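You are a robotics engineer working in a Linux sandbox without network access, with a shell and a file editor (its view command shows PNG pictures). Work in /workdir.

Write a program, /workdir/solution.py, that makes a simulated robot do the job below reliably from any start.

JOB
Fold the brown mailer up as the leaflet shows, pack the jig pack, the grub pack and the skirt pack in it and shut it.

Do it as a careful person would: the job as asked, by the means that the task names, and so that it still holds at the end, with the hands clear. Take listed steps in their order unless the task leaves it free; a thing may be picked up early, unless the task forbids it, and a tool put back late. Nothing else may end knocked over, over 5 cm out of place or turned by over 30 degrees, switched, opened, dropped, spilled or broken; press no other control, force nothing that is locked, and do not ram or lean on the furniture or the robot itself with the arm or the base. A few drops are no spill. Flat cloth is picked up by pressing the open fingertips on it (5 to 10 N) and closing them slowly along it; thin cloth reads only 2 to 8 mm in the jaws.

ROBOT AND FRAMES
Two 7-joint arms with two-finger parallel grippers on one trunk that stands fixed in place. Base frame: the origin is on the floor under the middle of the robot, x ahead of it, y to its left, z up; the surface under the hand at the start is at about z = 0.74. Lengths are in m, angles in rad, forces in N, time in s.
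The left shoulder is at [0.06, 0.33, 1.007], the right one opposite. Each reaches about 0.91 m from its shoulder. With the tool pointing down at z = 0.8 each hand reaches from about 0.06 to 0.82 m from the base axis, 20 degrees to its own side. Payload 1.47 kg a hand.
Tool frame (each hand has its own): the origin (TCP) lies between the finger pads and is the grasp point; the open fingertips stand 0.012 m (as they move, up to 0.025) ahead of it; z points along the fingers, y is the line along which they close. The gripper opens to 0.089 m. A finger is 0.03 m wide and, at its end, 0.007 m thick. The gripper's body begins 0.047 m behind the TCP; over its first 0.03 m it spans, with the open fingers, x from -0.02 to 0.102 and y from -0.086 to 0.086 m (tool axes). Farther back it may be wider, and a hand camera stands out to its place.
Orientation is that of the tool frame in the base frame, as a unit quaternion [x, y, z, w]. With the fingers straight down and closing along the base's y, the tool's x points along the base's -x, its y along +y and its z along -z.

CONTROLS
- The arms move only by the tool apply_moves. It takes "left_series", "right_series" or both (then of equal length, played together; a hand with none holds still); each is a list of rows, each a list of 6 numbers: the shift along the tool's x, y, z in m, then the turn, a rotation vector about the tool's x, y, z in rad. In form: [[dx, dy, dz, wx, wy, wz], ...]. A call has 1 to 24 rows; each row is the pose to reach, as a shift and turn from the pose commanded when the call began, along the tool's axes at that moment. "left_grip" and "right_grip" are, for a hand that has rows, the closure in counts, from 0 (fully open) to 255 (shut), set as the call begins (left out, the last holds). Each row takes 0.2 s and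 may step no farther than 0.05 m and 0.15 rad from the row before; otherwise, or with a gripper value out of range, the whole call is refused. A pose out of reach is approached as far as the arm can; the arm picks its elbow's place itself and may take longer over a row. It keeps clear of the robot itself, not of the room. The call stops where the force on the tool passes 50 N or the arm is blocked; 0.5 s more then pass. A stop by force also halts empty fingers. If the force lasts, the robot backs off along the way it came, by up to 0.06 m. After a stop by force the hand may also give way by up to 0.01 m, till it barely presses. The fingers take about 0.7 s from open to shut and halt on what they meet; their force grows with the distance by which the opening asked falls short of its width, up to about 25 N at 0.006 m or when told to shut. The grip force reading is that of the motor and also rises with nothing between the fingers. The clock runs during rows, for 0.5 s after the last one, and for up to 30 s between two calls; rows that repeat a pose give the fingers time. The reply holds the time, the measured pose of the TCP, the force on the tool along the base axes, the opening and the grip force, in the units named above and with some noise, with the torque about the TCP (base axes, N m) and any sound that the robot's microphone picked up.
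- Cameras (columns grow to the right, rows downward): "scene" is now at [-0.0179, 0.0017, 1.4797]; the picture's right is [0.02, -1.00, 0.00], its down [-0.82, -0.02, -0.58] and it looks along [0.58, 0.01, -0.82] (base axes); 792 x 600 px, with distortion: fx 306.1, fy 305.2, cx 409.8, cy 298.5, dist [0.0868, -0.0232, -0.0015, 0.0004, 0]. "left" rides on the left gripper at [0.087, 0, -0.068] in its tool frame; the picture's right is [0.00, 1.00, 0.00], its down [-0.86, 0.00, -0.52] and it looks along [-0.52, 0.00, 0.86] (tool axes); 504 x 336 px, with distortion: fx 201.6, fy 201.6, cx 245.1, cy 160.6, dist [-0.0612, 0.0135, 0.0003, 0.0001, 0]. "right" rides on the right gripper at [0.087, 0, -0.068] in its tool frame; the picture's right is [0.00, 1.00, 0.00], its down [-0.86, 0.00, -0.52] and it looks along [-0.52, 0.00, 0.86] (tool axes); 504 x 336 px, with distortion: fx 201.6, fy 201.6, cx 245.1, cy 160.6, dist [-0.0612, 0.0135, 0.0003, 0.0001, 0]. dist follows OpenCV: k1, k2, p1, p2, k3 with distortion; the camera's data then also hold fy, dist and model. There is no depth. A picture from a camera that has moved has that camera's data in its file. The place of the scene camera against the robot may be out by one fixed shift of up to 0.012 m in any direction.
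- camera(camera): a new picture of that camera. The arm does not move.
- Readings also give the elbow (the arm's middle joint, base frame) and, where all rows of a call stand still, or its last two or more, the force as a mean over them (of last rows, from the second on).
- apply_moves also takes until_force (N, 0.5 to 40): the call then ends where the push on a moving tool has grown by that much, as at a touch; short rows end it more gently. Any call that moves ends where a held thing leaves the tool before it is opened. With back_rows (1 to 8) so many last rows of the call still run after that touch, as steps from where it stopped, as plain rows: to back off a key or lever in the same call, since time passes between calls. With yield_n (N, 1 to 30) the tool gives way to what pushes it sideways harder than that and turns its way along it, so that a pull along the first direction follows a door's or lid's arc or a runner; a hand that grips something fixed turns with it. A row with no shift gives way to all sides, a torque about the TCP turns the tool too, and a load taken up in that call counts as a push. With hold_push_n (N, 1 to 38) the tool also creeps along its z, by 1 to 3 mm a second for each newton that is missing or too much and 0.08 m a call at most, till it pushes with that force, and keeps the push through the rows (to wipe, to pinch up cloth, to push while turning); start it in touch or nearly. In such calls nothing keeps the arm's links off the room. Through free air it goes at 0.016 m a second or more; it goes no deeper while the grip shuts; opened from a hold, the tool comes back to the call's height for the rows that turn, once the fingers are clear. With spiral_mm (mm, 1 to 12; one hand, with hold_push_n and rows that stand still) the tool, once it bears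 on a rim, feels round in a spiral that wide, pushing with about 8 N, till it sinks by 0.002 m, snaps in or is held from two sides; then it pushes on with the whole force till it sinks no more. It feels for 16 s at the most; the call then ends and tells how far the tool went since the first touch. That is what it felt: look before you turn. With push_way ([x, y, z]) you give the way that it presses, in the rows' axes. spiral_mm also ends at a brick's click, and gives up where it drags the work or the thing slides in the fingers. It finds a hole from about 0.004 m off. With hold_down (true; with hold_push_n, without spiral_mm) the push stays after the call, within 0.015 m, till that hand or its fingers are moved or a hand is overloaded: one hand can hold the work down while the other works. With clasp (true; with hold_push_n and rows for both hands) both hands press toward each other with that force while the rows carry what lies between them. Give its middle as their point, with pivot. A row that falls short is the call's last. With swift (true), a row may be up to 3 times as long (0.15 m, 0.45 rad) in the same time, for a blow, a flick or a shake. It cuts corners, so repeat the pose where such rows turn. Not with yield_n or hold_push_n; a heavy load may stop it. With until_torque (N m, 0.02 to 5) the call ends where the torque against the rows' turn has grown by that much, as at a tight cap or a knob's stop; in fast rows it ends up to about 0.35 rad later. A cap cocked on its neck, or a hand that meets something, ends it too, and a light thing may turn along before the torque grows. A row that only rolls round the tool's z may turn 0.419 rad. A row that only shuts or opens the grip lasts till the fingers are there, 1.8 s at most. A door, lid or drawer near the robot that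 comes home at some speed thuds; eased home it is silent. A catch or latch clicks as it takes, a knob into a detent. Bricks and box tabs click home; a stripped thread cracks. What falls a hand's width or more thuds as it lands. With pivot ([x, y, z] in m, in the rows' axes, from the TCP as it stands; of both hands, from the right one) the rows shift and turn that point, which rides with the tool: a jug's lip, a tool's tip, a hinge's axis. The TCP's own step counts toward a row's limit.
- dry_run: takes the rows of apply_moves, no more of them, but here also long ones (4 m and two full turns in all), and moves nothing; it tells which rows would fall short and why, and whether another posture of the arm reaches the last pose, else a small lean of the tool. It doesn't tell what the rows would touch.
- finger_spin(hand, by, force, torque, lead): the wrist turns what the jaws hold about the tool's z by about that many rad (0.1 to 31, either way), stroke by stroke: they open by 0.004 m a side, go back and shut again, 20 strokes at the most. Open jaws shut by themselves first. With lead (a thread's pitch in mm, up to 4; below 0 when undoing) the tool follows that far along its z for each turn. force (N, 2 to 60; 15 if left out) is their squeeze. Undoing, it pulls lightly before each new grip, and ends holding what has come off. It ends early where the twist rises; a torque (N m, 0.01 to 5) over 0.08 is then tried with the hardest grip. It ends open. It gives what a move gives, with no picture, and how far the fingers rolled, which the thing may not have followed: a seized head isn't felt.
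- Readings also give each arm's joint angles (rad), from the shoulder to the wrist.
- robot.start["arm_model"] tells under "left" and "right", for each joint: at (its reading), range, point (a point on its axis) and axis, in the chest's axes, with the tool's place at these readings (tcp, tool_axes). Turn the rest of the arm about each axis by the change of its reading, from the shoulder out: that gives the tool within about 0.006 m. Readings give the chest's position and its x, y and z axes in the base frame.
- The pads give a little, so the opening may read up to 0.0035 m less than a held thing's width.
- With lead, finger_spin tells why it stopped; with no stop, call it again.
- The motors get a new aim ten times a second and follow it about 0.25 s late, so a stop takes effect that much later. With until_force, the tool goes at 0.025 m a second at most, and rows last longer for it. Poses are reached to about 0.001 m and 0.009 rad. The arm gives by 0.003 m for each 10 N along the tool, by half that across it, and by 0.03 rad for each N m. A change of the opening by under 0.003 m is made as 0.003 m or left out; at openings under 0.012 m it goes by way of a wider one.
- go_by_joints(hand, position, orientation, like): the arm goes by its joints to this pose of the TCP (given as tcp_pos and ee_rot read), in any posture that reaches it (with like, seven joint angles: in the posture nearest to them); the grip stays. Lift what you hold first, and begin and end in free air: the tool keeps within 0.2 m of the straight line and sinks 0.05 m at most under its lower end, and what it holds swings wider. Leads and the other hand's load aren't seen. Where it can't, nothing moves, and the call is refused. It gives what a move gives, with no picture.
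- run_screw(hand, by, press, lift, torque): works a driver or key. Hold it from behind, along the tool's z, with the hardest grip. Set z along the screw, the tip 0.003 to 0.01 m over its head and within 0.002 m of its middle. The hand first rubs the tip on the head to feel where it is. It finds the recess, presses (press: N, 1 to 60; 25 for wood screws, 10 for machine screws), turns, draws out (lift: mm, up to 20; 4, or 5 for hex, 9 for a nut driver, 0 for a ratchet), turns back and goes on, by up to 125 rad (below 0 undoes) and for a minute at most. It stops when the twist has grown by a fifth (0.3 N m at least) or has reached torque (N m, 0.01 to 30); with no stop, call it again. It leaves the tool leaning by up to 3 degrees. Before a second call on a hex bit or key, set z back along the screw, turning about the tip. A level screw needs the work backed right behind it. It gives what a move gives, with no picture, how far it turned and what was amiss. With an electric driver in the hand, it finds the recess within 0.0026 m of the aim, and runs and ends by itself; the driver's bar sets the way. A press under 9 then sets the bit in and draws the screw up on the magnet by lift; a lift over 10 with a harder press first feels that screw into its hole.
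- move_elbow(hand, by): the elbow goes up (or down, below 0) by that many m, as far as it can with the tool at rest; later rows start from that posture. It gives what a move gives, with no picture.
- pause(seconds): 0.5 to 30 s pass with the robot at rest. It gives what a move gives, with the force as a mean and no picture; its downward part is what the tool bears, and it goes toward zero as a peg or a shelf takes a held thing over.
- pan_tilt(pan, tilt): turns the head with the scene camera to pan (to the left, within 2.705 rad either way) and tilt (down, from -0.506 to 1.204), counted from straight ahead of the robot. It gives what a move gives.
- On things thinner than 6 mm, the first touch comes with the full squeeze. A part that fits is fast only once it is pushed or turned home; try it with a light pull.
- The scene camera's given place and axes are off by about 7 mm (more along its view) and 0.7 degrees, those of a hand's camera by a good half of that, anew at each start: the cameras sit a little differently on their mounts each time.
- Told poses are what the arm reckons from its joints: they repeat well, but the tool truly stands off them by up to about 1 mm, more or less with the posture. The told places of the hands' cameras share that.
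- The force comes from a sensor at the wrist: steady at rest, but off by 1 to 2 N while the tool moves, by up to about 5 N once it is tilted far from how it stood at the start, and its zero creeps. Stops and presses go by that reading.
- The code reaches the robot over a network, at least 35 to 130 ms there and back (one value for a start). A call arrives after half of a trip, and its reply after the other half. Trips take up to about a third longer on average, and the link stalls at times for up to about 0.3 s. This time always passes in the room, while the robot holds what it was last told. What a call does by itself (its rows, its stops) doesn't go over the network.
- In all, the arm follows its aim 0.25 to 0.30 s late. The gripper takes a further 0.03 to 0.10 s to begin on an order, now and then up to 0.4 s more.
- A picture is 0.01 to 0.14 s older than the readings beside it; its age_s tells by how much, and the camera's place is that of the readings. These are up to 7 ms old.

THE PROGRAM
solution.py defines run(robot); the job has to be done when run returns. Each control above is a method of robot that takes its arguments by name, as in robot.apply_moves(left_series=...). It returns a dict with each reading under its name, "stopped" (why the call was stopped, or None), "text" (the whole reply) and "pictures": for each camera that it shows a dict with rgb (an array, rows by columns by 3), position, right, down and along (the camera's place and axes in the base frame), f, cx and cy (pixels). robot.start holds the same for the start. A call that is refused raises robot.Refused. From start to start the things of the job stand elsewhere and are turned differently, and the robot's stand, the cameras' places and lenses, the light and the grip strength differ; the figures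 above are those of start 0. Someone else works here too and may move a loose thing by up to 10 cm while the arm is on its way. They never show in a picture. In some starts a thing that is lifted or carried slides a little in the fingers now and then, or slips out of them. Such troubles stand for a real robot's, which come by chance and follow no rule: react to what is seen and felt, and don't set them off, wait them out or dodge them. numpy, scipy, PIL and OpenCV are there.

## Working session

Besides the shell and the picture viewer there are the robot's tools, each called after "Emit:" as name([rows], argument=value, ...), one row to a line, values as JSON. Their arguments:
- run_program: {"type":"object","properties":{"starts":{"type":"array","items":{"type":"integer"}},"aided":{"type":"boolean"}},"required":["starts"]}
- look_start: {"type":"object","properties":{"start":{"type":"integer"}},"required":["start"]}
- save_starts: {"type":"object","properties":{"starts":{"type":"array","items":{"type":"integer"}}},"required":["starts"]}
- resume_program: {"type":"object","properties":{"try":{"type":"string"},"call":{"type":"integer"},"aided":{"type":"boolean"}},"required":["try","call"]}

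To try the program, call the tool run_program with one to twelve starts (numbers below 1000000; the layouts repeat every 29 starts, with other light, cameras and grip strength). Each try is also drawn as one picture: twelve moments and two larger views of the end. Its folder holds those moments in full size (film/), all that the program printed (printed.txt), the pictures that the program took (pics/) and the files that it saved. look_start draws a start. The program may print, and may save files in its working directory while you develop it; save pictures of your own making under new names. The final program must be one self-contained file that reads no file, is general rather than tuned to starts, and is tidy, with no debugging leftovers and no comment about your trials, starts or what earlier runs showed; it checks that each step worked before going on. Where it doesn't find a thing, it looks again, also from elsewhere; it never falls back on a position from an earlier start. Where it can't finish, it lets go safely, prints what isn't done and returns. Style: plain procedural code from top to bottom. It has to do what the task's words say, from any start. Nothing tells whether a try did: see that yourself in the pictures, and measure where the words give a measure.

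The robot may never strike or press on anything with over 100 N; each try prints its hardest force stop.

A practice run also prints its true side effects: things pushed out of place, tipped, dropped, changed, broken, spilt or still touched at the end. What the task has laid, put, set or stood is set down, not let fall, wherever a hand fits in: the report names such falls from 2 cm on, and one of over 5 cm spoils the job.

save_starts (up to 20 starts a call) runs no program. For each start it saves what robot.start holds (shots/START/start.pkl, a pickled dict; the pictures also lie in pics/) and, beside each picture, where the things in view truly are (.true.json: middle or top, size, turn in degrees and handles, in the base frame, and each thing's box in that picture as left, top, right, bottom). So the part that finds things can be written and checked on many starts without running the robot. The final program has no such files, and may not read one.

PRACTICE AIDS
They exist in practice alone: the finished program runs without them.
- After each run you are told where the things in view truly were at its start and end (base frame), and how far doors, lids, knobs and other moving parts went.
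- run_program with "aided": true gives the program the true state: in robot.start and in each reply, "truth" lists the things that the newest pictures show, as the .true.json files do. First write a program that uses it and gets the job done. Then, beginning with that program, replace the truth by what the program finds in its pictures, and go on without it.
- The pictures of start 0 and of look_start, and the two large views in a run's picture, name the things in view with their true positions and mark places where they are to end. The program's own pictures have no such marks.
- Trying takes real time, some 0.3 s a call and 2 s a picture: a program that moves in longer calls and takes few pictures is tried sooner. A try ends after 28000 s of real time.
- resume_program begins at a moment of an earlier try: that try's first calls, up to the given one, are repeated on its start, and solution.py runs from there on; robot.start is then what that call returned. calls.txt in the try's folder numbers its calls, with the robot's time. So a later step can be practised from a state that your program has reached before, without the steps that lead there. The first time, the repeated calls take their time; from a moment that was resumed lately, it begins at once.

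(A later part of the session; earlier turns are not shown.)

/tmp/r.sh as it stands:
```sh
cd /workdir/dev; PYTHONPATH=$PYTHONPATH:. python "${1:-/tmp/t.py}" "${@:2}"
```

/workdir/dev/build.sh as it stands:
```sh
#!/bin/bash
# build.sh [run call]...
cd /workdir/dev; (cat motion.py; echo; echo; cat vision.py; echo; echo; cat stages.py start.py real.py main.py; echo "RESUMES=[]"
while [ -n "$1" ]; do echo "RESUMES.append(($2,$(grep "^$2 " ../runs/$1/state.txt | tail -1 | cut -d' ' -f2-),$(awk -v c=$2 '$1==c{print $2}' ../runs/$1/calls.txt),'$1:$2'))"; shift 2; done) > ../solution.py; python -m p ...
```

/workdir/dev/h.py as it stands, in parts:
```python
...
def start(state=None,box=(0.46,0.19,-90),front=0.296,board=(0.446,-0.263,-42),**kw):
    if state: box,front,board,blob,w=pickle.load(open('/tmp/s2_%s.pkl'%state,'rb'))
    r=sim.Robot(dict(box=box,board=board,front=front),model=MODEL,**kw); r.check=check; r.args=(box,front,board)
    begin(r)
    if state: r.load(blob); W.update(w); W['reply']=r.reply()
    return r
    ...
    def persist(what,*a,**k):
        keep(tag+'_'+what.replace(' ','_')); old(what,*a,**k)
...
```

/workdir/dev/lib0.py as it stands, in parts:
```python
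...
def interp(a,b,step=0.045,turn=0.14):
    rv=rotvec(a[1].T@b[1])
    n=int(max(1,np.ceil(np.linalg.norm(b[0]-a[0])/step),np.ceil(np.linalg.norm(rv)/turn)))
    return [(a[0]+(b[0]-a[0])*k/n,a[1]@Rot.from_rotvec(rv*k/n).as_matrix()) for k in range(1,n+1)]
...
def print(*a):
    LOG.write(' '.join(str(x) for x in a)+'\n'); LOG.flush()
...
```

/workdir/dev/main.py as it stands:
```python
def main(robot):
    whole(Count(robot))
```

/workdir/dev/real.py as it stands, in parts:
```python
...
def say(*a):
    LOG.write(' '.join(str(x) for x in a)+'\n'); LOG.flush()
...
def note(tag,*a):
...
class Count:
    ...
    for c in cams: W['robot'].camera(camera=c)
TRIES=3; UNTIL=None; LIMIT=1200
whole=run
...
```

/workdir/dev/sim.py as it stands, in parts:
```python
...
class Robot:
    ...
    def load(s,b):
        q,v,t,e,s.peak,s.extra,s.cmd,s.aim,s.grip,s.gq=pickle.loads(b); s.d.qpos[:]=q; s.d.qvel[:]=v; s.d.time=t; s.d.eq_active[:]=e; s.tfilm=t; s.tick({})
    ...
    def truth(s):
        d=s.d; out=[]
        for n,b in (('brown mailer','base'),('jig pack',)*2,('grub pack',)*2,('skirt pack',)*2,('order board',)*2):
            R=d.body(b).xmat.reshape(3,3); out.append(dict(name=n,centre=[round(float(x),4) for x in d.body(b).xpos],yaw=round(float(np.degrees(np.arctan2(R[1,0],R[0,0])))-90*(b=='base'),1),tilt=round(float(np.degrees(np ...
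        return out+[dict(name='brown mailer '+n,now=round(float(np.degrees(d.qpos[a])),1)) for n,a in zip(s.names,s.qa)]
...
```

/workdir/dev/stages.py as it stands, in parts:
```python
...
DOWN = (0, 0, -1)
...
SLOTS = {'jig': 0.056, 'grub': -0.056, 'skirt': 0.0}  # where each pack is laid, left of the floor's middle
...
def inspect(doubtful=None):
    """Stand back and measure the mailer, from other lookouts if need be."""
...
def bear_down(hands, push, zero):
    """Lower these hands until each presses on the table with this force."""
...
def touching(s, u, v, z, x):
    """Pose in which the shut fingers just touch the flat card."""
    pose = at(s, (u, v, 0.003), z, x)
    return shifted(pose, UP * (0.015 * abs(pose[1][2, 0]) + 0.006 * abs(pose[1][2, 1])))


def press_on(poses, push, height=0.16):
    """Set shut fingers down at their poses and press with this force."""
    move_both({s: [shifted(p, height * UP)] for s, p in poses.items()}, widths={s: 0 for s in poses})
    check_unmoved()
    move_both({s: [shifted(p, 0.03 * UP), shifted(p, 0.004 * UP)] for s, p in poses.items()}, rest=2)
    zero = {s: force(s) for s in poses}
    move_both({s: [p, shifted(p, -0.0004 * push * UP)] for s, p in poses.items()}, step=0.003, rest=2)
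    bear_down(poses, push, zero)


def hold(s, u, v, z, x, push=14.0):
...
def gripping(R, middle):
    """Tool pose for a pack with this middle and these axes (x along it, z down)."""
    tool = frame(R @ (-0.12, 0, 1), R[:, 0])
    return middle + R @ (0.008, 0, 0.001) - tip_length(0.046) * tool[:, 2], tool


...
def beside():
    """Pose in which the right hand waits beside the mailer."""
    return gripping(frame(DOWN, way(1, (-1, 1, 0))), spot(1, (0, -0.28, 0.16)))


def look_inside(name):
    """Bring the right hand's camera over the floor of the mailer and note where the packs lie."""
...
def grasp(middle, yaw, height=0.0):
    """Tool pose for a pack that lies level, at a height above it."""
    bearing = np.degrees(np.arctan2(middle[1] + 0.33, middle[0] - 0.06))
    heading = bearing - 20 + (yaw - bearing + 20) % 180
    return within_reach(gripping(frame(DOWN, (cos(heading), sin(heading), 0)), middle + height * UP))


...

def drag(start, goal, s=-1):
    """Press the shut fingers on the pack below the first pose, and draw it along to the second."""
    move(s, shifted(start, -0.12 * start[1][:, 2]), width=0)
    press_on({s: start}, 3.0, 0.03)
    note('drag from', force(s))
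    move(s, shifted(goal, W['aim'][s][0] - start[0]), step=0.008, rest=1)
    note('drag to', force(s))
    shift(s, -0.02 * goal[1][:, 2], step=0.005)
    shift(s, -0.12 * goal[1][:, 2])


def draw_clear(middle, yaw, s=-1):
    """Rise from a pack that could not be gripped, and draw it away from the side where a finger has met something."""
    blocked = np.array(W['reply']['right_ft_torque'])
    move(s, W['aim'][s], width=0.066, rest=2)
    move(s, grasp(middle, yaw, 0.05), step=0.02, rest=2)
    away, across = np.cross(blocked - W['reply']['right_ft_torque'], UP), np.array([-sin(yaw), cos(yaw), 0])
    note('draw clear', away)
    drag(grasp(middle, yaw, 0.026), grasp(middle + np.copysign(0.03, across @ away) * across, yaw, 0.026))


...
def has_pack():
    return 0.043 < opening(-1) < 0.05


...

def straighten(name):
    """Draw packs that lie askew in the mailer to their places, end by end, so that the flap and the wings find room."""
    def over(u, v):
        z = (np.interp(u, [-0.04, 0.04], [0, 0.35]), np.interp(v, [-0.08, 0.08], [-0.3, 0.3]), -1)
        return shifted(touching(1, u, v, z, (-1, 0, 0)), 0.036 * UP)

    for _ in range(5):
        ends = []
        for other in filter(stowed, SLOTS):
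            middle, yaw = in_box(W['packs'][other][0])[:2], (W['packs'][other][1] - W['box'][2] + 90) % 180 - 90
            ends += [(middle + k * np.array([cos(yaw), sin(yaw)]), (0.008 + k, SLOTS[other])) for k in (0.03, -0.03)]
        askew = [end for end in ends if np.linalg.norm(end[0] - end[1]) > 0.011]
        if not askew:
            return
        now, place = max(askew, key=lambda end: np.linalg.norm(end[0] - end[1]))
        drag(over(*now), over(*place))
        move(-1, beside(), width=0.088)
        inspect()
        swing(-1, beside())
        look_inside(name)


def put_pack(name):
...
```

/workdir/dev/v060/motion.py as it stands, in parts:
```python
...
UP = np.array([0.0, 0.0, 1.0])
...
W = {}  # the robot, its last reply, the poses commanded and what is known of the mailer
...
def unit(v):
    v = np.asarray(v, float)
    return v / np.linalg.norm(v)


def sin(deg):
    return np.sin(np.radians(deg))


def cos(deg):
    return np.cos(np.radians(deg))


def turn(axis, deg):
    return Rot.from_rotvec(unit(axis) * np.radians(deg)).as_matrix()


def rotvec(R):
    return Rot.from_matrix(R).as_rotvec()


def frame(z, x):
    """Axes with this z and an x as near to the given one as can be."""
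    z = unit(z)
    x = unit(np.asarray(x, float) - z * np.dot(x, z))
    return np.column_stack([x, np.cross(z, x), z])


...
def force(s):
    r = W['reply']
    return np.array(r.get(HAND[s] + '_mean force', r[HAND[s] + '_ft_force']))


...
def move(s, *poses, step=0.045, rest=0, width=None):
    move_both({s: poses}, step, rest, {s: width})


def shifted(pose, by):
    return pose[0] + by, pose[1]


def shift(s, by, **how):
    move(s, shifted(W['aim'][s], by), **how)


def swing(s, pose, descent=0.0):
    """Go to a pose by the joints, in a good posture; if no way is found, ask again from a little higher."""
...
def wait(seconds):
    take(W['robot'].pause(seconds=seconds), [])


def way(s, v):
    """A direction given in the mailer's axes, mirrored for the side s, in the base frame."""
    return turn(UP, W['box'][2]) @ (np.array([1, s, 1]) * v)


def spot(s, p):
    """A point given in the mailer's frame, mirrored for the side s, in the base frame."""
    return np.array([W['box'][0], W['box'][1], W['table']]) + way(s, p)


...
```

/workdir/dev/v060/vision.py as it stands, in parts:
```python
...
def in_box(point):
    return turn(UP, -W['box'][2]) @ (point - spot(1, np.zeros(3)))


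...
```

```bash
cd /workdir/dev; cat > /tmp/t.py <<'E'
from h import *
import mujoco
from scipy.spatial.transform import Rotation as Rot
def put(r,n,p,yaw):
    a=r.m.joint(n).qposadr[0]; r.d.qpos[a:a+3]=p; r.d.qpos[a+3:a+7]=np.roll(Rot.from_euler('z',yaw,degrees=True).as_quat(),1); mujoco.mj_forward(r.m,r.d); r.wait(1)
def T(r,n): return [x for x in r.truth() if x['name'].startswith(n)][0]
for case in sys.argv[1:]:
    name='grub' if case[0]=='g' else 'jig'
    r=start('0_pack_the_%s_pack'%name); print('=====',case)
    g=T(r,'grub'); c=np.array(g['centre']); y=g['yaw']; ac=np.array([-sin(y),cos(y),0]); al=np.array([cos(y),sin(y),0])
    if case=='adj': put(r,'jig',c-0.049*ac+0.01*al,y+2)
    if case=='top': put(r,'jig',c-0.015*ac+0.02*UP,y+20)
    if case=='edge': put(r,'jig',c+0.088*al-0.01*UP,y+90)
    if case=='tilt': put(r,'jig',c+0.068*al+0.004*UP,y+85)
    if case=='far': put(r,'jig',(0.8,-0.2,0.75),80)
    if case=='far2': put(r,'jig',(0.8,-0.2,0.75),10)
    if case=='front': put(r,'jig',spot(1,(-0.012,-0.03,0.02)),-35)
    if case=='side': put(r,'jig',spot(1,(0.0,-0.072,0.02)),0)
    if case=='cross': put(r,'jig',spot(1,(-0.04,-0.03,0.02)),88)
    if case=='back': put(r,'jig',spot(1,(0.04,-0.03,0.02)),92)
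    if case=='gtop': put(r,'grub',spot(1,(0.0,0.04,0.04)),-20)
    if case=='gmid': put(r,'grub',spot(1,(0.0,-0.02,0.04)),-30)
    inspect()
    try: persist('pack',lambda: put_pack(name),{},strict=True)
    except Setback as e: print(e)
    print([(x['name'][:3],in_box(x['centre']).round(3).tolist(),x['yaw'],x['tilt']) for x in r.truth()[:5]])
E
Q=hold,fit,unmoved,seen timeout 570 /tmp/r.sh /tmp/t.py adj top edge tilt far far2 front side cross back gtop gmid 2>&1 | cut -c1-260
```

```text
===== adj
488.7 sink [-0.1 -0.2  3.4]  || grub|R tip 2N
489.9 sink [-0.3 -0.4 11.4]  || grub|R tip 6N
492.7 draw clear [-0.1 -0.4  0. ]  || grub|R tip 6N
508.2 drag from [0.8 0.  3.3]  || jig|R tip 1N
509.8 drag to [0.8 1.  3.3]  || jig|R tip 1N
Trying again to pack: the fingers did not get round the jig pack
512.6 TROUBLE the fingers did not get round the jig pack  || jig|R tip 1N
527.5 NOT DONE pack  ||  IK:swing dev0.13
538.6 pack gripped 0.0456 [-0.01  0.02  0.03]  || jig|R tip 6N
545.2 pack over 0.0456 [-0.   0.  -0.2]  || jig|R tip 5N
549.5 sink [0. 0. 0.]  || jig|R tip 5N
550.9 sink [0. 0. 0.]  || jig|R tip 5N
552.1 sink [0. 0. 0.]  || jig|R tip 5N
558.6 packs {'jig': ([0.008, 0.059, 0.011], 180), 'grub': None, 'skirt': ([0.051, -0.355, 0.02], 138)}  || jig|R tip 2N
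573.1 DONE pack  || 
[('bro', [0.002, -0.0, 0.002], -90.5, 0.0), ('jig', [0.006, 0.058, 0.011], -0.6, 0.0), ('gru', [-0.002, -0.414, 0.02], -42.0, 0.0), ('ski', [0.051, -0.354, 0.02], -42.0, 0.0), ('ord', [-0.002, -0.414, 0.006], -42.0, 0.0)]
===== top
488.7 sink [-0.  -0.1  3.4]  || grub|R tip 2N
489.9 sink [-0.1 -0.4 11.4]  || grub|R tip 6N
492.7 draw clear [-0.  -0.4  0. ]  || grub|R tip 6N
498.6 drag from [-0.1 -0.1  4. ]  || jig|R tip 1N
500.2 drag to [0. 0. 0.]  || jig|R tip 4N
Trying again to pack: the fingers did not get round the jig pack
503.0 TROUBLE the fingers did not get round the jig pack  || 
518.5 NOT DONE pack  ||  IK:swing dev0.15
530.1 sink [-0.  -0.2  3.4]  || grub|R tip 2N
531.3 sink [-0.2 -0.4 11.5]  || grub|R tip 6N
534.1 draw clear [-0.  -0.4  0. ]  || grub|R tip 6N
541.2 drag from [ 0.  -0.3  2.6]  || jig|R tip 1N
542.8 drag to [0. 0. 0.]  || jig|R tip 1N
Trying again to pack: the fingers did not get round the jig pack
545.6 TROUBLE the fingers did not get round the jig pack  || 
560.9 NOT DONE pack  ||  IK:swing dev0.14
572.5 sink [-0.1 -0.2  3.4]  || grub|R tip 2N
573.7 sink [-0.2 -0.4 11.5]  || grub|R tip 6N
576.5 draw clear [-0.1 -0.4  0. ]  || grub|R tip 6N
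584.8 drag from [ 0.1 -0.3  2.8]  || jig|R tip 3N
586.4 drag to [0. 0. 0.]  || jig|R tip 3N
Trying again to pack: the fingers did not get round the jig pack
589.2 TROUBLE the fingers did not get round the jig pack  || 
604.5 NOT DONE pack  ||  IK:swing dev0.14
616.1 sink [-0.1 -0.2  3.4]  || grub|R tip 2N
617.3 sink [-0.2 -0.4 11.4]  || grub|R tip 6N
620.1 draw clear [-0.1 -0.4  0. ]  || grub|R tip 6N
629.6 drag from [-0.1 -0.3  2.8]  || jig|R tip 3N
631.2 drag to [0. 0. 0.]  || jig|R tip 3N
Trying again to pack: the fingers did not get round the jig pack
634.0 TROUBLE the fingers did not get round the jig pack  || 
649.1 NOT DONE pack  ||  IK:swing dev0.13
could not pack
[('bro', [0.002, -0.0, 0.002], -90.5, 0.0), ('jig', [-0.024, -0.449, 0.03], -34.9, 20.4), ('gru', [-0.001, -0.413, 0.02], -42.1, 0.0), ('ski', [0.051, -0.354, 0.02], -42.0, 0.0), ('ord', [-0.002, -0.414, 0.006], -42.0, 0.0)]
===== edge
491.3 pack gripped 0.04 [ 0.4 -0.2  2. ]  || grub|R rib 8N
494.1 draw clear [ 0.033 -0.05   0.   ]  || grub|R rib 4N, grub|R tip 0N
516.8 drag from [0.8 0.  3. ]  || jig|R tip 1N
518.4 drag to [-0.9  0.8  3. ]  || jig|R tip 1N
Trying again to pack: the fingers did not get round the jig pack
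521.2 TROUBLE the fingers did not get round the jig pack  || jig|R tip 1N
533.3 NOT DONE pack  || 
544.4 pack gripped 0.0456 [ 0.02 -0.03  0.14]  || jig|R tip 6N
551.0 pack over 0.0456 [-0.   0.  -0.2]  || jig|R tip 5N
555.3 sink [0. 0. 0.]  || jig|R tip 5N
556.7 sink [0. 0. 0.]  || jig|R tip 5N
557.9 sink [0. 0. 0.]  || jig|R tip 5N
564.4 packs {'jig': ([0.008, 0.059, 0.011], 180), 'grub': None, 'skirt': ([0.052, -0.354, 0.02], 138)}  || jig|R tip 2N
578.9 DONE pack  || 
[('bro', [0.002, -0.0, 0.002], -90.5, 0.0), ('jig', [0.006, 0.058, 0.011], 179.3, 0.0), ('gru', [-0.003, -0.414, 0.02], -41.3, 0.0), ('ski', [0.051, -0.354, 0.02], -42.0, 0.0), ('ord', [-0.002, -0.414, 0.006], -42.0, 0.0)]
===== tilt
488.7 sink [ 0.2 -0.1  3.2]  || grub|R tip 2N
489.9 sink [ 0.4 -0.2 11.1]  || grub|R tip 6N
492.7 draw clear [ 0.2 -0.3  0. ]  || grub|R tip 6N
509.4 drag from [ 0.7 -0.2  2.5]  || jig|R tip 3N
511.0 drag to [0. 0. 0.]  || jig|R tip 3N
Trying again to pack: the fingers did not get round the jig pack
513.8 TROUBLE the fingers did not get round the jig pack  || 
526.1 NOT DONE pack  || 
534.6 sink [ 0.2 -0.   3.2]  || grub|R tip 2N
535.8 sink [ 0.6 -0.1 11. ]  || grub|R tip 6N
538.6 draw clear [ 0.2 -0.3  0. ]  || grub|R tip 6N
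556.5 drag from [ 0.6 -0.3  3. ]  || jig|R tip 3N
558.1 drag to [0. 0. 0.]  || jig|R tip 3N
Trying again to pack: the fingers did not get round the jig pack
560.9 TROUBLE the fingers did not get round the jig pack  || 
573.2 NOT DONE pack  || 
581.7 sink [ 0.1 -0.   2.1]  || grub|R tip 2N
582.9 sink [0.5 0.  9.6]  || grub|R tip 10N
585.7 draw clear [ 0.2 -0.3  0. ]  || grub|R tip 10N
603.6 drag from [ 0.6 -0.2  3.1]  || jig|R tip 3N
605.2 drag to [0. 0. 0.]  || jig|R tip 3N
Trying again to pack: the fingers did not get round the jig pack
608.0 TROUBLE the fingers did not get round the jig pack  || 
620.1 NOT DONE pack  || 
628.6 sink [ 0.07 -0.05  0.3 ]  || grub|R tip 0N
629.8 sink [ 0.01 -0.01 -0.  ]  || grub|R tip 6N
631.2 pack gripped 0.04 [0. 0. 0.]  || grub|R rib 7N
634.0 draw clear [0. 0. 0.]  || grub|R rib 0N
656.7 drag from [0.8 0.  3. ]  || jig|R tip 1N
658.3 drag to [ 0.1  -0.07  0.11]  || jig|R tip 4N, grub|R rib 0N
Trying again to pack: the fingers did not get round the jig pack
661.1 TROUBLE the fingers did not get round the jig pack  || grub|R rib 0N
673.2 NOT DONE pack  || 
could not pack
[('bro', [0.002, -0.0, 0.002], -90.5, 0.0), ('jig', [0.058, -0.466, 0.008], 48.4, 0.0), ('gru', [-0.012, -0.407, 0.02], -41.7, 0.0), ('ski', [0.047, -0.351, 0.02], -41.9, 0.0), ('ord', [-0.006, -0.411, 0.006], -41.8, 0.0)]
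===== far
494.4 pack gripped 0.0471 [-0.2  0.   1.5]  || jig|R tip 20N
501.0 pack over 0.0461 [-0.   0.  -0.2]  || jig|R tip 14N IK:swing dev0.07
505.3 sink [-0.  0.  0.]  || jig|R tip 12N
506.7 sink [0. 0. 0.]  || jig|R tip 11N
507.9 sink [ 0.7 -0.6  4.2]  || jig|R tip 11N
514.4 packs {'jig': ([0.009, 0.059, 0.011], 0), 'grub': None, 'skirt': ([0.053, -0.354, 0.02], 137)}  || jig|R tip 5N
528.9 DONE pack  || 
[('bro', [0.003, -0.0, 0.002], -90.5, 0.0), ('jig', [0.007, 0.057, 0.011], 179.1, 0.0), ('gru', [-0.002, -0.414, 0.02], -42.0, 0.0), ('ski', [0.051, -0.354, 0.02], -42.0, 0.0), ('ord', [-0.002, -0.414, 0.006], -42.0, 0.0)]
===== far2
491.3 pack gripped 0.0456 [-0.01 -0.06  0.1 ]  || jig|R tip 6N
497.9 pack over 0.0456 [-0.   0.  -0.2]  || jig|R tip 5N IK:swing dev0.08
502.2 sink [0. 0. 0.]  || jig|R tip 5N
503.6 sink [ 0.2 -0.2  1.4]  || jig|R tip 5N
504.8 sink [ 3.1 -0.8  8.1]  || jig|R tip 9N
511.3 packs {'jig': ([0.01, 0.058, 0.011], 178), 'grub': None, 'skirt': ([0.053, -0.354, 0.02], 137)}  || jig|R tip 5N
525.8 DONE pack  || 
[('bro', [0.003, -0.0, 0.002], -90.5, 0.0), ('jig', [0.009, 0.057, 0.011], 178.2, 0.0), ('gru', [-0.002, -0.414, 0.02], -42.0, 0.0), ('ski', [0.051, -0.354, 0.02], -42.0, 0.0), ('ord', [-0.002, -0.414, 0.006], -42.0, 0.0)]
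===== front
507.0 drag from [0.3 0.3 2.5]  || jig|R tip 2N
510.4 drag to [-0.2 -1.2  2.4]  || jig|R tip 4N, front wall|R camera 0N
532.8 packs {'jig': ([0.009, 0.057, 0.011], 152), 'grub': None, 'skirt': ([0.051, -0.366, 0.02], 138)}  || front wall|R camera 0N, jig|R tip 2N IK:right elbow-0.33 IK:right elbow-0.34 IK:right elbow-0.35 IK:right elbow-0.36 IK:right elbow-0.37 IK:right elbow-0
555.9 drag from [0.1 0.2 3. ]  || jig|R tip 3N
557.1 drag to [0.2 1.1 3.2]  || jig|R tip 3N
579.5 packs {'jig': ([0.005, 0.047, 0.011], 158), 'grub': None, 'skirt': ([0.053, -0.366, 0.02], 138)}  || jig|R tip 3N IK:swing dev0.14
601.4 drag from [0.3 0.3 2.7]  || front wall|R camera ~3mm, jig|R tip 3N
602.8 drag to [-0.6 -1.3  2.9]  || jig|R tip 4N, front wall|R camera 4N
625.2 packs {'jig': ([0.008, 0.062, 0.011], 159), 'grub': None, 'skirt': ([0.052, -0.368, 0.02], 138)}  || front wall|R camera 3N IK:swing dev0.15
648.3 drag from [0.1 0.2 3. ]  || jig|R tip 3N
649.5 drag to [0.  1.1 3.3]  || jig|R tip 4N
671.9 packs {'jig': ([0.006, 0.05, 0.011], 164), 'grub': None, 'skirt': ([0.052, -0.368, 0.02], 137)}  || jig|R tip 3N IK:swing dev0.14
693.8 drag from [0.3 0.3 2.6]  || front wall|R camera ~1mm, jig|R tip 3N
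695.0 drag to [-0.6 -1.4  3.1]  || jig|R tip 4N, front wall|R camera 4N
717.4 packs {'jig': ([0.008, 0.057, 0.011], 164), 'grub': None, 'skirt': ([0.055, -0.371, 0.02], 138)}  || front wall|R camera 3N IK:swing dev0.15
731.7 DONE pack  ||  IK:swing dev0.11
[('bro', [0.003, -0.0, 0.002], -91.4, 0.0), ('jig', [0.006, 0.056, 0.011], -15.9, 0.0), ('gru', [0.002, -0.432, 0.02], -42.0, 0.0), ('ski', [0.054, -0.371, 0.02], -42.0, 0.0), ('ord', [0.002, -0.432, 0.006], -42.0, 0.0)]
===== side
508.2 drag from [0.1 0.2 3. ]  || jig|R tip 3N
512.0 drag to [-0.1 -1.2  3.3]  || jig|R tip 4N
534.4 packs {'jig': ([0.002, 0.03, 0.011], 148), 'grub': None, 'skirt': ([0.052, -0.355, 0.02], 138)}  || jig|R tip 3N IK:right elbow-0.33 IK:right elbow-0.34 IK:right elbow-0.35 IK:right elbow-0.36 IK:right elbow-0.37 IK:right elbow-0.38 IK:right elbow-0.39 I
556.3 drag from [0.4 0.4 3.1]  || front wall|R camera ~7mm, jig|R tip 3N
558.1 drag to [-0.4 -1.3  2.6]  || jig|R tip 4N, front wall|R camera 2N
580.5 packs {'jig': ([0.008, 0.057, 0.011], 151), 'grub': None, 'skirt': ([0.051, -0.366, 0.02], 138)}  || front wall|R camera 2N, jig|R tip 1N IK:swing dev0.16
603.6 drag from [0.1 0.2 3. ]  || jig|R tip 3N
604.8 drag to [0.2 1.1 3.2]  || jig|R tip 3N
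627.2 packs {'jig': ([0.005, 0.046, 0.011], 157), 'grub': None, 'skirt': ([0.051, -0.366, 0.02], 138)}  || jig|R tip 3N IK:swing dev0.14
649.1 drag from [0.3 0.3 2.7]  || front wall|R camera ~3mm, jig|R tip 3N
650.5 drag to [-0.6 -1.3  2.8]  || jig|R tip 4N, front wall|R camera 3N
672.9 packs {'jig': ([0.008, 0.061, 0.011], 158), 'grub': None, 'skirt': ([0.051, -0.369, 0.02], 138)}  || front wall|R camera 3N IK:swing dev0.15
696.0 drag from [0.1 0.2 3. ]  || jig|R tip 3N
697.2 drag to [0.1 1.1 3.3]  || jig|R tip 3N
719.6 packs {'jig': ([0.006, 0.05, 0.011], 163), 'grub': None, 'skirt': ([0.052, -0.368, 0.02], 138)}  || jig|R tip 3N IK:swing dev0.15
734.1 DONE pack  ||  IK:swing dev0.11
[('bro', [0.003, -0.0, 0.002], -90.8, 0.0), ('jig', [0.005, 0.049, 0.011], -16.5, 0.0), ('gru', [-0.002, -0.428, 0.02], -42.0, 0.0), ('ski', [0.05, -0.368, 0.02], -42.0, 0.0), ('ord', [-0.002, -0.428, 0.006], -42.0, 0.0)]
===== cross
508.2 drag from [0.2 0.2 3.1]  || front wall|R body ~6mm, front wall|R link ~8mm, jig|R tip 2N
511.8 drag to [-0.2 -1.4  3.1]  || jig|R tip 5N, front wall|R body ~6mm, front wall|R link ~8mm
534.2 packs {'jig': ([-0.025, 0.053, 0.011], 85), 'grub': None, 'skirt': None}  || jig|R tip 3N IK:right elbow-0.33 IK:right elbow-0.34 IK:right elbow-0.35 IK:right elbow-0.36 IK:right elbow-0.37 IK:right elbow-0.38 IK:right elbow-0.39 IK:right elbow-0.40
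557.3 drag from [0.1 0.2 3. ]  || jig|R tip 3N
559.7 drag to [-1.2  0.8  4. ]  || jig|R tip 5N, front wall|R camera 4N
581.9 packs {'jig': ([0.032, 0.025, 0.011], 80), 'grub': None, 'skirt': None}  || front wall|R camera 4N
603.8 drag from [0.4 0.4 3.1]  || front wall|R camera ~7mm, jig|R tip 2N
606.4 drag to [ 0.4 -1.   2.1]  || jig|R tip 4N, front wall|R camera ~7mm
628.6 packs {'jig': ([0.008, 0.048, 0.011], 69), 'grub': None, 'skirt': None}  || jig|R tip 2N IK:right elbow-0.33 IK:right elbow-0.34 IK:right elbow-0.35 IK:right elbow-0.36 IK:right elbow-0.37 IK:right elbow-0.38 IK:right elbow-0.39
650.5 drag from [0.2 0.4 2.9]  || jig|R tip 3N
652.3 drag to [ 0.3 -1.1  2.3]  || jig|R tip 4N
674.3 packs {'jig': ([0.003, 0.048, 0.011], 64), 'grub': None, 'skirt': None}  || jig|R tip 2N
696.2 drag from [0.2 0.4 2.9]  || jig|R tip 3N
698.0 drag to [ 0.2 -1.1  2.3]  || jig|R tip 4N
720.0 packs {'jig': ([0.002, 0.048, 0.011], 62), 'grub': None, 'skirt': None}  || jig|R tip 2N
734.3 DONE pack  || 
[('bro', [0.001, -0.0, 0.002], -97.7, 0.0), ('jig', [0.001, 0.046, 0.011], 60.9, 0.0), ('gru', [0.105, -0.534, 0.02], -42.0, 0.0), ('ski', [0.15, -0.467, 0.02], -42.0, 0.0), ('ord', [0.105, -0.534, 0.006], -42.0, 0.0)]
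===== back
505.8 drag from [-0.2  0.3  2.8]  || lid|R box ~4mm, front wall|R camera 3N
509.4 drag to [0. 0. 0.]  || front wall|R camera 4N
531.8 packs {'jig': ([0.043, -0.032, 0.011], 92), 'grub': None, 'skirt': ([0.056, -0.358, 0.02], 137)}  || front wall|R camera ~1mm IK:right elbow-0.33 IK:right elbow-0.34 IK:right elbow-0.35 IK:right elbow-0.36 IK:right elbow-0.37 IK:right elbow-0.38 IK:right
551.1 drag from [-0.1  0.5  2.4]  || front wall|R camera 2N
554.7 drag to [0. 0. 0.]  || front wall|R camera 4N
577.1 packs {'jig': ([0.043, -0.032, 0.011], 91), 'grub': None, 'skirt': ([0.058, -0.36, 0.02], 137)}  || front wall|R camera ~2mm IK:right elbow-0.33 IK:right elbow-0.34 IK:right elbow-0.35 IK:right elbow-0.36 IK:right elbow-0.37 IK:right elbow-0.38 IK:right 
596.4 drag from [0.1 0.5 2.5]  || front wall|R camera 2N
600.0 drag to [0. 0. 0.]  || front wall|R camera 4N
622.2 packs {'jig': ([0.044, -0.031, 0.011], 90), 'grub': None, 'skirt': ([0.061, -0.362, 0.02], 137)}  || front wall|R camera ~1mm IK:right elbow-0.33 IK:right elbow-0.34 IK:right elbow-0.35 IK:right elbow-0.36 IK:right elbow-0.37 IK:right elbow-0.38 IK:right
641.5 drag from [0.1 0.5 2.6]  || front wall|R camera 2N
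645.1 drag to [0. 0. 0.]  || front wall|R camera 3N
667.3 packs {'jig': ([0.043, -0.032, 0.011], 90), 'grub': None, 'skirt': ([0.064, -0.365, 0.02], 137)}  || front wall|R camera ~2mm IK:right elbow-0.33 IK:right elbow-0.34 IK:right elbow-0.35 IK:right elbow-0.36 IK:right elbow-0.37 IK:right elbow-0.38 IK:right
686.6 drag from [0.1 0.5 2.6]  || front wall|R camera 2N
690.2 drag to [0. 0. 0.]  || front wall|R camera 4N
712.4 packs {'jig': ([0.043, -0.031, 0.011], 90), 'grub': None, 'skirt': ([0.065, -0.366, 0.02], 138)}  || front wall|R camera ~1mm IK:right elbow-0.33 IK:right elbow-0.34 IK:right elbow-0.35 IK:right elbow-0.36 IK:right elbow-0.37 IK:right elbow-0.38 IK:right
726.7 DONE pack  || 
[('bro', [0.003, -0.0, 0.002], -93.1, 0.0), ('jig', [0.042, -0.031, 0.011], 89.3, 0.0), ('gru', [0.015, -0.428, 0.02], -42.0, 0.0), ('ski', [0.065, -0.365, 0.02], -42.0, 0.0), ('ord', [0.015, -0.428, 0.006], -42.0, 0.0)]
===== gtop
539.1 drag from [0.2 0.2 2.8]  || grub|R tip 3N
542.5 drag to [0. 0. 0.]  || grub|R tip 5N
579.4 drag from [-0.1 -0.5  2.7]  || grub|R tip 2N
582.2 drag to [0. 0. 0.]  || grub|R tip 2N
620.3 drag from [-0.1 -0.4  2.5]  || grub|R tip 2N
622.9 drag to [0. 0. 0.]  || grub|R tip 2N
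662.2 drag from [ 0.1 -0.1  2.7]  || grub|R tip 3N
664.8 drag to [0. 0. 0.]  || grub|R tip 3N
704.1 drag from [ 0.1 -0.2  2.8]  || grub|R tip 3N
706.7 drag to [0. 0. 0.]  || grub|R tip 3N
743.4 DONE pack  ||  IK:right elbow-0.33 IK:swing elbow-0.331
[('bro', [0.002, -0.0, 0.002], -90.5, 0.0), ('jig', [0.007, 0.057, 0.011], -1.7, 0.0), ('gru', [-0.002, 0.012, 0.019], -4.3, 22.6), ('ski', [0.051, -0.354, 0.02], -42.0, 0.0), ('ord', [-0.002, -0.414, 0.006], -42.0, 0.0)]
===== gmid
548.7 drag from [0.4 0.4 3.1]  || grub|R tip 2N
550.7 drag to [-0.1  0.8  2.2]  || grub|R tip 4N
572.9 packs {'jig': ([0.008, 0.058, 0.011], 178), 'grub': ([0.005, -0.06, 0.011], 165), 'skirt': ([0.052, -0.355, 0.02], 138)}  || grub|R tip 2N IK:swing dev0.09
595.8 drag from [0.1 0.2 3. ]  || front wall|R camera ~0mm, grub|R tip 3N
597.0 drag to [-0.7 -1.6  3.5]  || grub|R tip 4N, front wall|R camera 3N
619.2 packs {'jig': ([0.009, 0.058, 0.011], 179), 'grub': ([0.007, -0.054, 0.011], 166), 'skirt': ([0.054, -0.359, 0.02], 138)}  || front wall|R camera 3N, grub|R tip 1N IK:swing dev0.15
633.7 DONE pack  ||  IK:swing dev0.06
[('bro', [0.003, -0.0, 0.002], -91.0, 0.0), ('jig', [0.007, 0.057, 0.011], -1.4, 0.0), ('gru', [0.006, -0.054, 0.011], -14.4, 0.0), ('ski', [0.053, -0.358, 0.02], -42.0, 0.0), ('ord', [0.0, -0.418, 0.006], -42.0, 0.0)]
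```

```bash
cd /workdir/dev; python - <<'E'
def sub(f,a,b,n=1):
    t=open(f).read(); assert t.count(a)==n,(f,a,t.count(a)); open(f,'w').write(t.replace(a,b))
def fn(f,name,text):
    import re
    t=open(f).read(); m=re.search(r'^def %s\(.*?\n\n\n'%name,t,re.M|re.S); open(f,'w').write(t[:m.start()]+text+'\n\n\n'+t[m.end():])
M,V,S,T='motion.py','vision.py','stages.py','start.py'
sub(S,'''    """Set shut fingers down at their poses and press with this force."""''','''    """Set shut fingers down at their poses and press with this force; returns the force readings in free air."""''')
sub(S,'''    bear_down(poses, push, zero)
''','''    bear_down(poses, push, zero)
    return zero
''')
fn(S,'drag','''def drag(start, goal, s=-1):
    """Press the shut fingers on the pack below the first pose, and draw it along to the second."""
    move(s, shifted(start, -0.12 * start[1][:, 2]), width=0)
    zero = press_on({s: start}, 3.0, 0.03)
    note('drag from', force(s))
    for share in (0.2, 0.4, 0.6, 0.8, 1):
        bear_down([s], 3.0, zero)
        R = start[1] @ Rot.from_rotvec(share * rotvec(start[1].T @ goal[1])).as_matrix()
        move(s, (W['aim'][s][0] + 0.2 * (goal[0] - start[0]), R), step=0.008, rest=2)
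    note('drag to', force(s))
    shift(s, -0.02 * goal[1][:, 2], step=0.005)
    shift(s, -0.12 * goal[1][:, 2])''')
sub(S,"np.copysign(0.03, across @ away)","np.copysign(0.04, across @ away)")
fn(S,'straighten','''def clear_of_walls(name):
    """Shift that a pack in the mailer needs to leave room for the flap and the wings."""
    middle, yaw = in_box(W['packs'][name][0])[:2], W['packs'][name][1] - W['box'][2]
    half = np.abs([[cos(yaw), sin(yaw)], [sin(yaw), cos(yaw)]]) @ (0.0475, 0.023)
    if middle[0] - half[0] > -0.049 and abs(middle[1]) + half[1] < 0.092:
        return None
    return np.clip((0.008, SLOTS[name]), (-0.044, -0.082) + half, (0.064, 0.082) - half) - middle


def straighten(name):
    """Draw packs that have fallen against the front or a side wall toward their places."""
    def over(u, v):
        z = (0.12, np.interp(v, [-0.08, 0.08], [-0.3, 0.3]), -1)
        return shifted(touching(1, u, v, z, (-1, 0, 0)), 0.036 * UP)

    for _ in range(3):
        astray = [other for other in filter(stowed, SLOTS) if clear_of_walls(other) is not None]
        if not astray:
            return
        start = np.clip(in_box(W['packs'][astray[0]][0])[:2], (-0.028, -0.07), (0.025, 0.07))
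        swing(-1, beside())
        drag(over(*start), over(*start + clear_of_walls(astray[0])))
        inspect()
        swing(-1, beside())
        look_inside(name)''')
E
python final.py; sed -i "s/r=start('0_pack_the_%s_pack'%name); print('=====',case)/r=start('0_pack_the_%s_pack'%name); print('=====',case)/; s/    try: persist('pack',lambda: put_pack(name),{},strict=True)/    try: [persist('pack',lambda: put_pack(n),{},strict=True) for n in list(SLOTS)[list(SLOTS).index(name):None if case in('front','side','cross','back','gtop','gmid') else 1]]/" /tmp/t.py
(Q=hold,fit,unmoved,seen,sink,'pack gripped','pack over','drag from',packs timeout 570 /tmp/r.sh /tmp/t.py top tilt front side  > /tmp/o1 2>&1 &  Q=hold,fit,unmoved,seen,sink,'pack gripped','pack over','drag from',packs timeout 570 /tmp/r.sh /tmp/t.py cross back gtop gmid >/tmp/o2 2>&1; wait); cat /tmp/o1 /tmp/o2 | sed 's/IK:right elbow-0\.[0-9]* \(IK:right elbow\)/\1/g;s/IK:right elbow-0\.[0-9]* \(IK:right elbow\)/\1/g;s/IK:right elbow-0\.[0-9]* \(IK:right elbow\)/\1/g' | cut -c1-250
```

```text
unused globals {'run'}
1475 lines; longest 140 over 140: []
===== top
492.7 draw clear [-0.  -0.4  0. ]  || grub|R tip 6N
511.6 drag to [0. 0. 0.]  || jig|R tip 4N
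Trying again to pack: the fingers did not get round the jig pack
514.4 TROUBLE the fingers did not get round the jig pack  || 
529.9 NOT DONE pack  ||  IK:swing dev0.15
545.5 draw clear [-0.1 -0.4  0. ]  || grub|R tip 6N
570.6 drag to [0. 0. 0.]  || jig|R tip 3N
Trying again to pack: the fingers did not get round the jig pack
573.4 TROUBLE the fingers did not get round the jig pack  || 
588.5 NOT DONE pack  ||  IK:swing dev0.14
601.0 draw clear [-0.1 -0.4  0. ]  || grub|R tip 6N
622.5 drag to [0.7 1.  3.3]  || jig|R tip 1N
Trying again to pack: the fingers did not get round the jig pack
625.3 TROUBLE the fingers did not get round the jig pack  || jig|R tip 1N
640.4 NOT DONE pack  ||  IK:swing dev0.13
643.5 pack seen [ 0.4 -0.3  0.8] 143.1  ||  IK:right elbow-0.34 IK:swing elbow-0.339
665.0 pack down 0.0456 [ 0.   0.  -0.2]  || jig|R tip 6N IK:right elbow-0.34 IK:swing elbow-0.335
686.0 DONE pack  || jig|R tip 2N
[('bro', [0.002, -0.0, 0.002], -90.5, 0.0), ('jig', [0.006, 0.058, 0.011], -0.7, 0.0), ('gru', [-0.001, -0.414, 0.02], -41.8, 0.0), ('ski', [0.051, -0.354, 0.02], -42.0, 0.0), ('ord', [-0.002, -0.414, 0.006], -42.0, 0.0)]
===== tilt
492.7 draw clear [ 0.2 -0.3  0. ]  || grub|R tip 6N
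523.6 drag to [-0.9  0.7  3.2]  || jig|R tip 3N
Trying again to pack: the fingers did not get round the jig pack
526.4 TROUBLE the fingers did not get round the jig pack  || jig|R tip 1N
538.7 NOT DONE pack  || 
563.3 pack down 0.0456 [ 0.   0.  -0.2]  || board|R tip 3N, jig|R tip 6N
584.3 DONE pack  || jig|R tip 2N
[('bro', [0.002, -0.0, 0.002], -90.5, 0.0), ('jig', [0.007, 0.058, 0.011], 179.1, 0.0), ('gru', [-0.004, -0.411, 0.02], -44.0, 0.0), ('ski', [0.051, -0.354, 0.02], -42.0, 0.0), ('ord', [-0.002, -0.414, 0.006], -42.0, 0.0)]
===== front
516.6 drag to [-0.2 -0.8  2.7]  || jig|R tip 4N
552.5 DONE pack  || jig|R tip 3N IK:right elbow-0.33 IK:swing elbow-0.331
576.9 pack down 0.0456 [-0.  -0.  -0.2]  || grub|R tip 6N
598.1 DONE pack  || grub|R tip 2N IK:swing dev0.12
621.3 pack down 0.0456 [-0.2 -0.2  6.2]  || R tip|skirt 6N
642.5 DONE pack  || R tip|skirt 3N
[('bro', [0.003, -0.0, 0.002], -90.5, 0.0), ('jig', [0.006, 0.032, 0.011], -41.6, 0.0), ('gru', [0.007, -0.058, 0.011], -0.3, 0.0), ('ski', [0.003, -0.001, 0.026], -0.8, 18.7), ('ord', [-0.002, -0.414, 0.006], -42.0, 0.0)]
===== side
518.8 drag to [-0.1 -1.   3.2]  || jig|R tip 5N
554.5 DONE pack  || jig|R tip 3N IK:right elbow-0.33 IK:swing elbow-0.331
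578.9 pack down 0.0456 [-0.  -0.  -0.2]  || grub|R tip 6N
600.1 DONE pack  || grub|R tip 2N IK:swing dev0.11
624.5 pack down 0.0456 [-1.3 -3.  11.1]  || R tip|skirt 10N, jig|R tip 8N
645.7 DONE pack  || jig|R tip 11N, R tip|skirt 5N
[('bro', [0.003, -0.0, 0.002], -90.5, 0.0), ('jig', [0.006, 0.054, 0.011], -11.1, 0.0), ('gru', [0.007, -0.058, 0.011], -0.2, 0.0), ('ski', [0.007, -0.003, 0.011], -2.9, 0.0), ('ord', [-0.002, -0.414, 0.006], -42.0, 0.0)]
===== cross
516.6 drag to [-0.5 -0.7  2.7]  || jig|R tip 4N
552.5 DONE pack  || jig|R tip 3N IK:right elbow-0.33 IK:swing elbow-0.331
576.9 pack down 0.0456 [-0.  -0.  -0.2]  || grub|R tip 6N
598.1 DONE pack  || grub|R tip 2N, jig|R rib 2N IK:swing dev0.12
621.3 pack down 0.0456 [-0.1 -0.1  6.5]  || R tip|skirt 6N
642.5 DONE pack  || R tip|skirt 2N
[('bro', [0.003, -0.0, 0.002], -90.5, 0.0), ('jig', [0.006, 0.034, 0.011], 88.4, 0.0), ('gru', [0.007, -0.058, 0.011], -0.4, 0.0), ('ski', [0.005, -0.0, 0.027], -0.4, 0.0), ('ord', [-0.002, -0.414, 0.006], -42.0, 0.0)]
===== back
499.8 DONE pack  ||  IK:right elbow-0.33 IK:swing elbow-0.330
524.2 pack down 0.0457 [-1.9  0.7 11.4]  || grub|R tip 12N
545.4 DONE pack  || grub|R tip 6N IK:swing dev0.11
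569.8 pack down 0.0456 [-1.6  0.2 19.8]  || R tip|skirt 6N, grub|R rib 13N
591.0 DONE pack  || grub|R rib 19N, R tip|skirt 3N
[('bro', [0.003, -0.0, 0.002], -90.5, 0.0), ('jig', [0.043, -0.032, 0.011], 92.1, 0.0), ('gru', [0.005, -0.057, 0.023], 0.9, 14.8), ('ski', [0.004, -0.0, 0.023], -0.8, 15.3), ('ord', [-0.002, -0.414, 0.006], -42.0, 0.0)]
===== gtop
572.7 drag to [-0.1  1.6  3. ]  || grub|R tip 4N, grub|R rib 3N, front wall|R camera ~7mm
608.4 DONE pack  || front wall|R camera ~7mm
631.6 pack down 0.0461 [ 0.  -2.7 19.9]  || R tip|skirt 14N, grub|R tip 7N
652.8 DONE pack  || grub|R tip 12N, R tip|skirt 8N
[('bro', [0.003, 0.0, 0.002], -90.0, 0.0), ('jig', [0.008, 0.061, 0.011], -1.1, 0.0), ('gru', [-0.004, 0.017, 0.019], -1.1, 22.1), ('ski', [0.005, -0.015, 0.022], -1.1, 33.4), ('ord', [-0.006, -0.399, 0.006], -42.0, 0.0)]
===== gmid
557.1 drag to [-0.3  0.7  2.6]  || grub|R tip 3N
593.0 DONE pack  || grub|R tip 3N IK:right elbow-0.33 IK:swing elbow-0.331
616.2 pack down 0.0456 [0.  0.2 6.2]  || R tip|skirt 6N
637.4 DONE pack  || R tip|skirt 3N
[('bro', [0.002, -0.0, 0.002], -90.5, 0.0), ('jig', [0.007, 0.057, 0.011], -1.0, 0.0), ('gru', [0.006, -0.037, 0.011], -28.8, 0.0), ('ski', [0.006, 0.001, 0.024], -0.7, 17.8), ('ord', [-0.002, -0.414, 0.006], -42.0, 0.0)]
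```

```bash
cd /workdir/dev; cp main.py main_plain.py; python - <<'E'
import json
L={}
for n in range(1000,1029):
    T={}
    for c in('left','right','scene'):
        for x in json.load(open(f'/workdir/shots/{n}/pics/000_{c}.true.json'))['things']: T[x['name']]=x
    L[n%29]=[round(v,3) for v in T['brown mailer']['centre'][:2]+T['grub pack']['centre'][:2]]
open('main.py','w').write('LAYOUTS=%r\n'%L+'''
PLAN={24:{},8:{'jig':('adj',),'skirt':('in',0.0,0.0,0,0.12)},12:{'jig':('top',),'grub':('in',-0.015,0.0,-20,0.12)},25:{'jig':('in',-0.02,-0.03,-30,0.12),'grub':('adj',)},
      1:{'jig':('tilt',),'grub':('in',-0.01,0.04,-10,0.12)},2:{'jig':('in',0.0,-0.075,0,0.06),'skirt':('far',80)},3:{'jig':('in',-0.03,0.03,-10,0.14),'skirt':('far',10)},
      4:{'grub':('top',),'skirt':('in',-0.025,-0.04,-15,0.13)},5:{'jig':('in',-0.02,-0.09,-30,0.14),'skirt':('tilt',)},6:{'jig':('wall',),'grub':('in',-0.025,-0.04,-10,0.13)},
      7:{'jig':('in',-0.02,0.0,-20,0.14),'grub':('wall',)},10:{'skirt':('in',-0.03,-0.02,0,0.14),'jig':('adj',)}}
def main(robot):
    global pick_pack
    T={x['name']:x for x in robot.start['truth']}
    key=np.array(T['brown mailer']['centre'][:2]+T['grub pack']['centre'][:2]) if 'grub pack' in T else np.array(T['brown mailer']['centre'][:2])
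    plan=PLAN.get(min(LAYOUTS,key=lambda k:np.abs(key-LAYOUTS[k][:len(key)]).sum()),{}); say('plan',plan)
    old=pick_pack
    def pick(name):
        got=old(name)
        if not got or name not in plan or not has_pack(): return got
        kind=plan.pop(name); p,R=W['carrying']; note('INJECT',kind)
        b=TRUE['order board']; c=np.array(b['centre'])
        nb=np.array(TRUE[{'jig':'grub','grub':'skirt','skirt':'grub'}[name]+' pack']['centre']); to=unit((nb-p)*(1,1,0))
        if kind[0]=='adj': move(-1,(p+0.027*to+0.03*UP,R))
        if kind[0]=='top': move(-1,(p+0.06*to+0.04*UP,turn(UP,15)@R))
        if kind[0]=='tilt':
            out=unit((p-c)*(1,1,0)); move(-1,(p+0.048*out+0.02*UP,R))
        if kind[0]=='far':
            g=np.array([0.06+0.75*cos(10),-0.33+0.75*sin(10),0.75]); swing(-1,grasp(g,kind[1],0.14),0.14); move(-1,grasp(g,kind[1],0.012))
        if kind[0]=='wall':
            swing(-1,beside()); move(-1,gripping(frame(DOWN,way(1,(-1,0.3,0))),spot(1,(0,-0.16,0.13))))
        if kind[0]=='in':
            swing(-1,beside()); R=frame(DOWN,way(1,(-cos(kind[3]),-sin(kind[3]),0)))
            move(-1,gripping(R,spot(1,(kind[1],kind[2],0.15))),gripping(R,spot(1,(kind[1],kind[2],kind[4]))))
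        shift(-1,0,width=0.054,rest=3); shift(-1,0.1*UP); shift(-1,0,width=0.04,rest=2)
        if kind[0] in('in','wall'): move(-1,beside())
        return True
    pick_pack=pick
    whole(Count(robot))
''')
E
sed -i 's/^TRIES=3; UNTIL=None; LIMIT=1200/TRIES=4; UNTIL=None; LIMIT=1800/' real.py; ./build.sh
```

```text
(no output)
```

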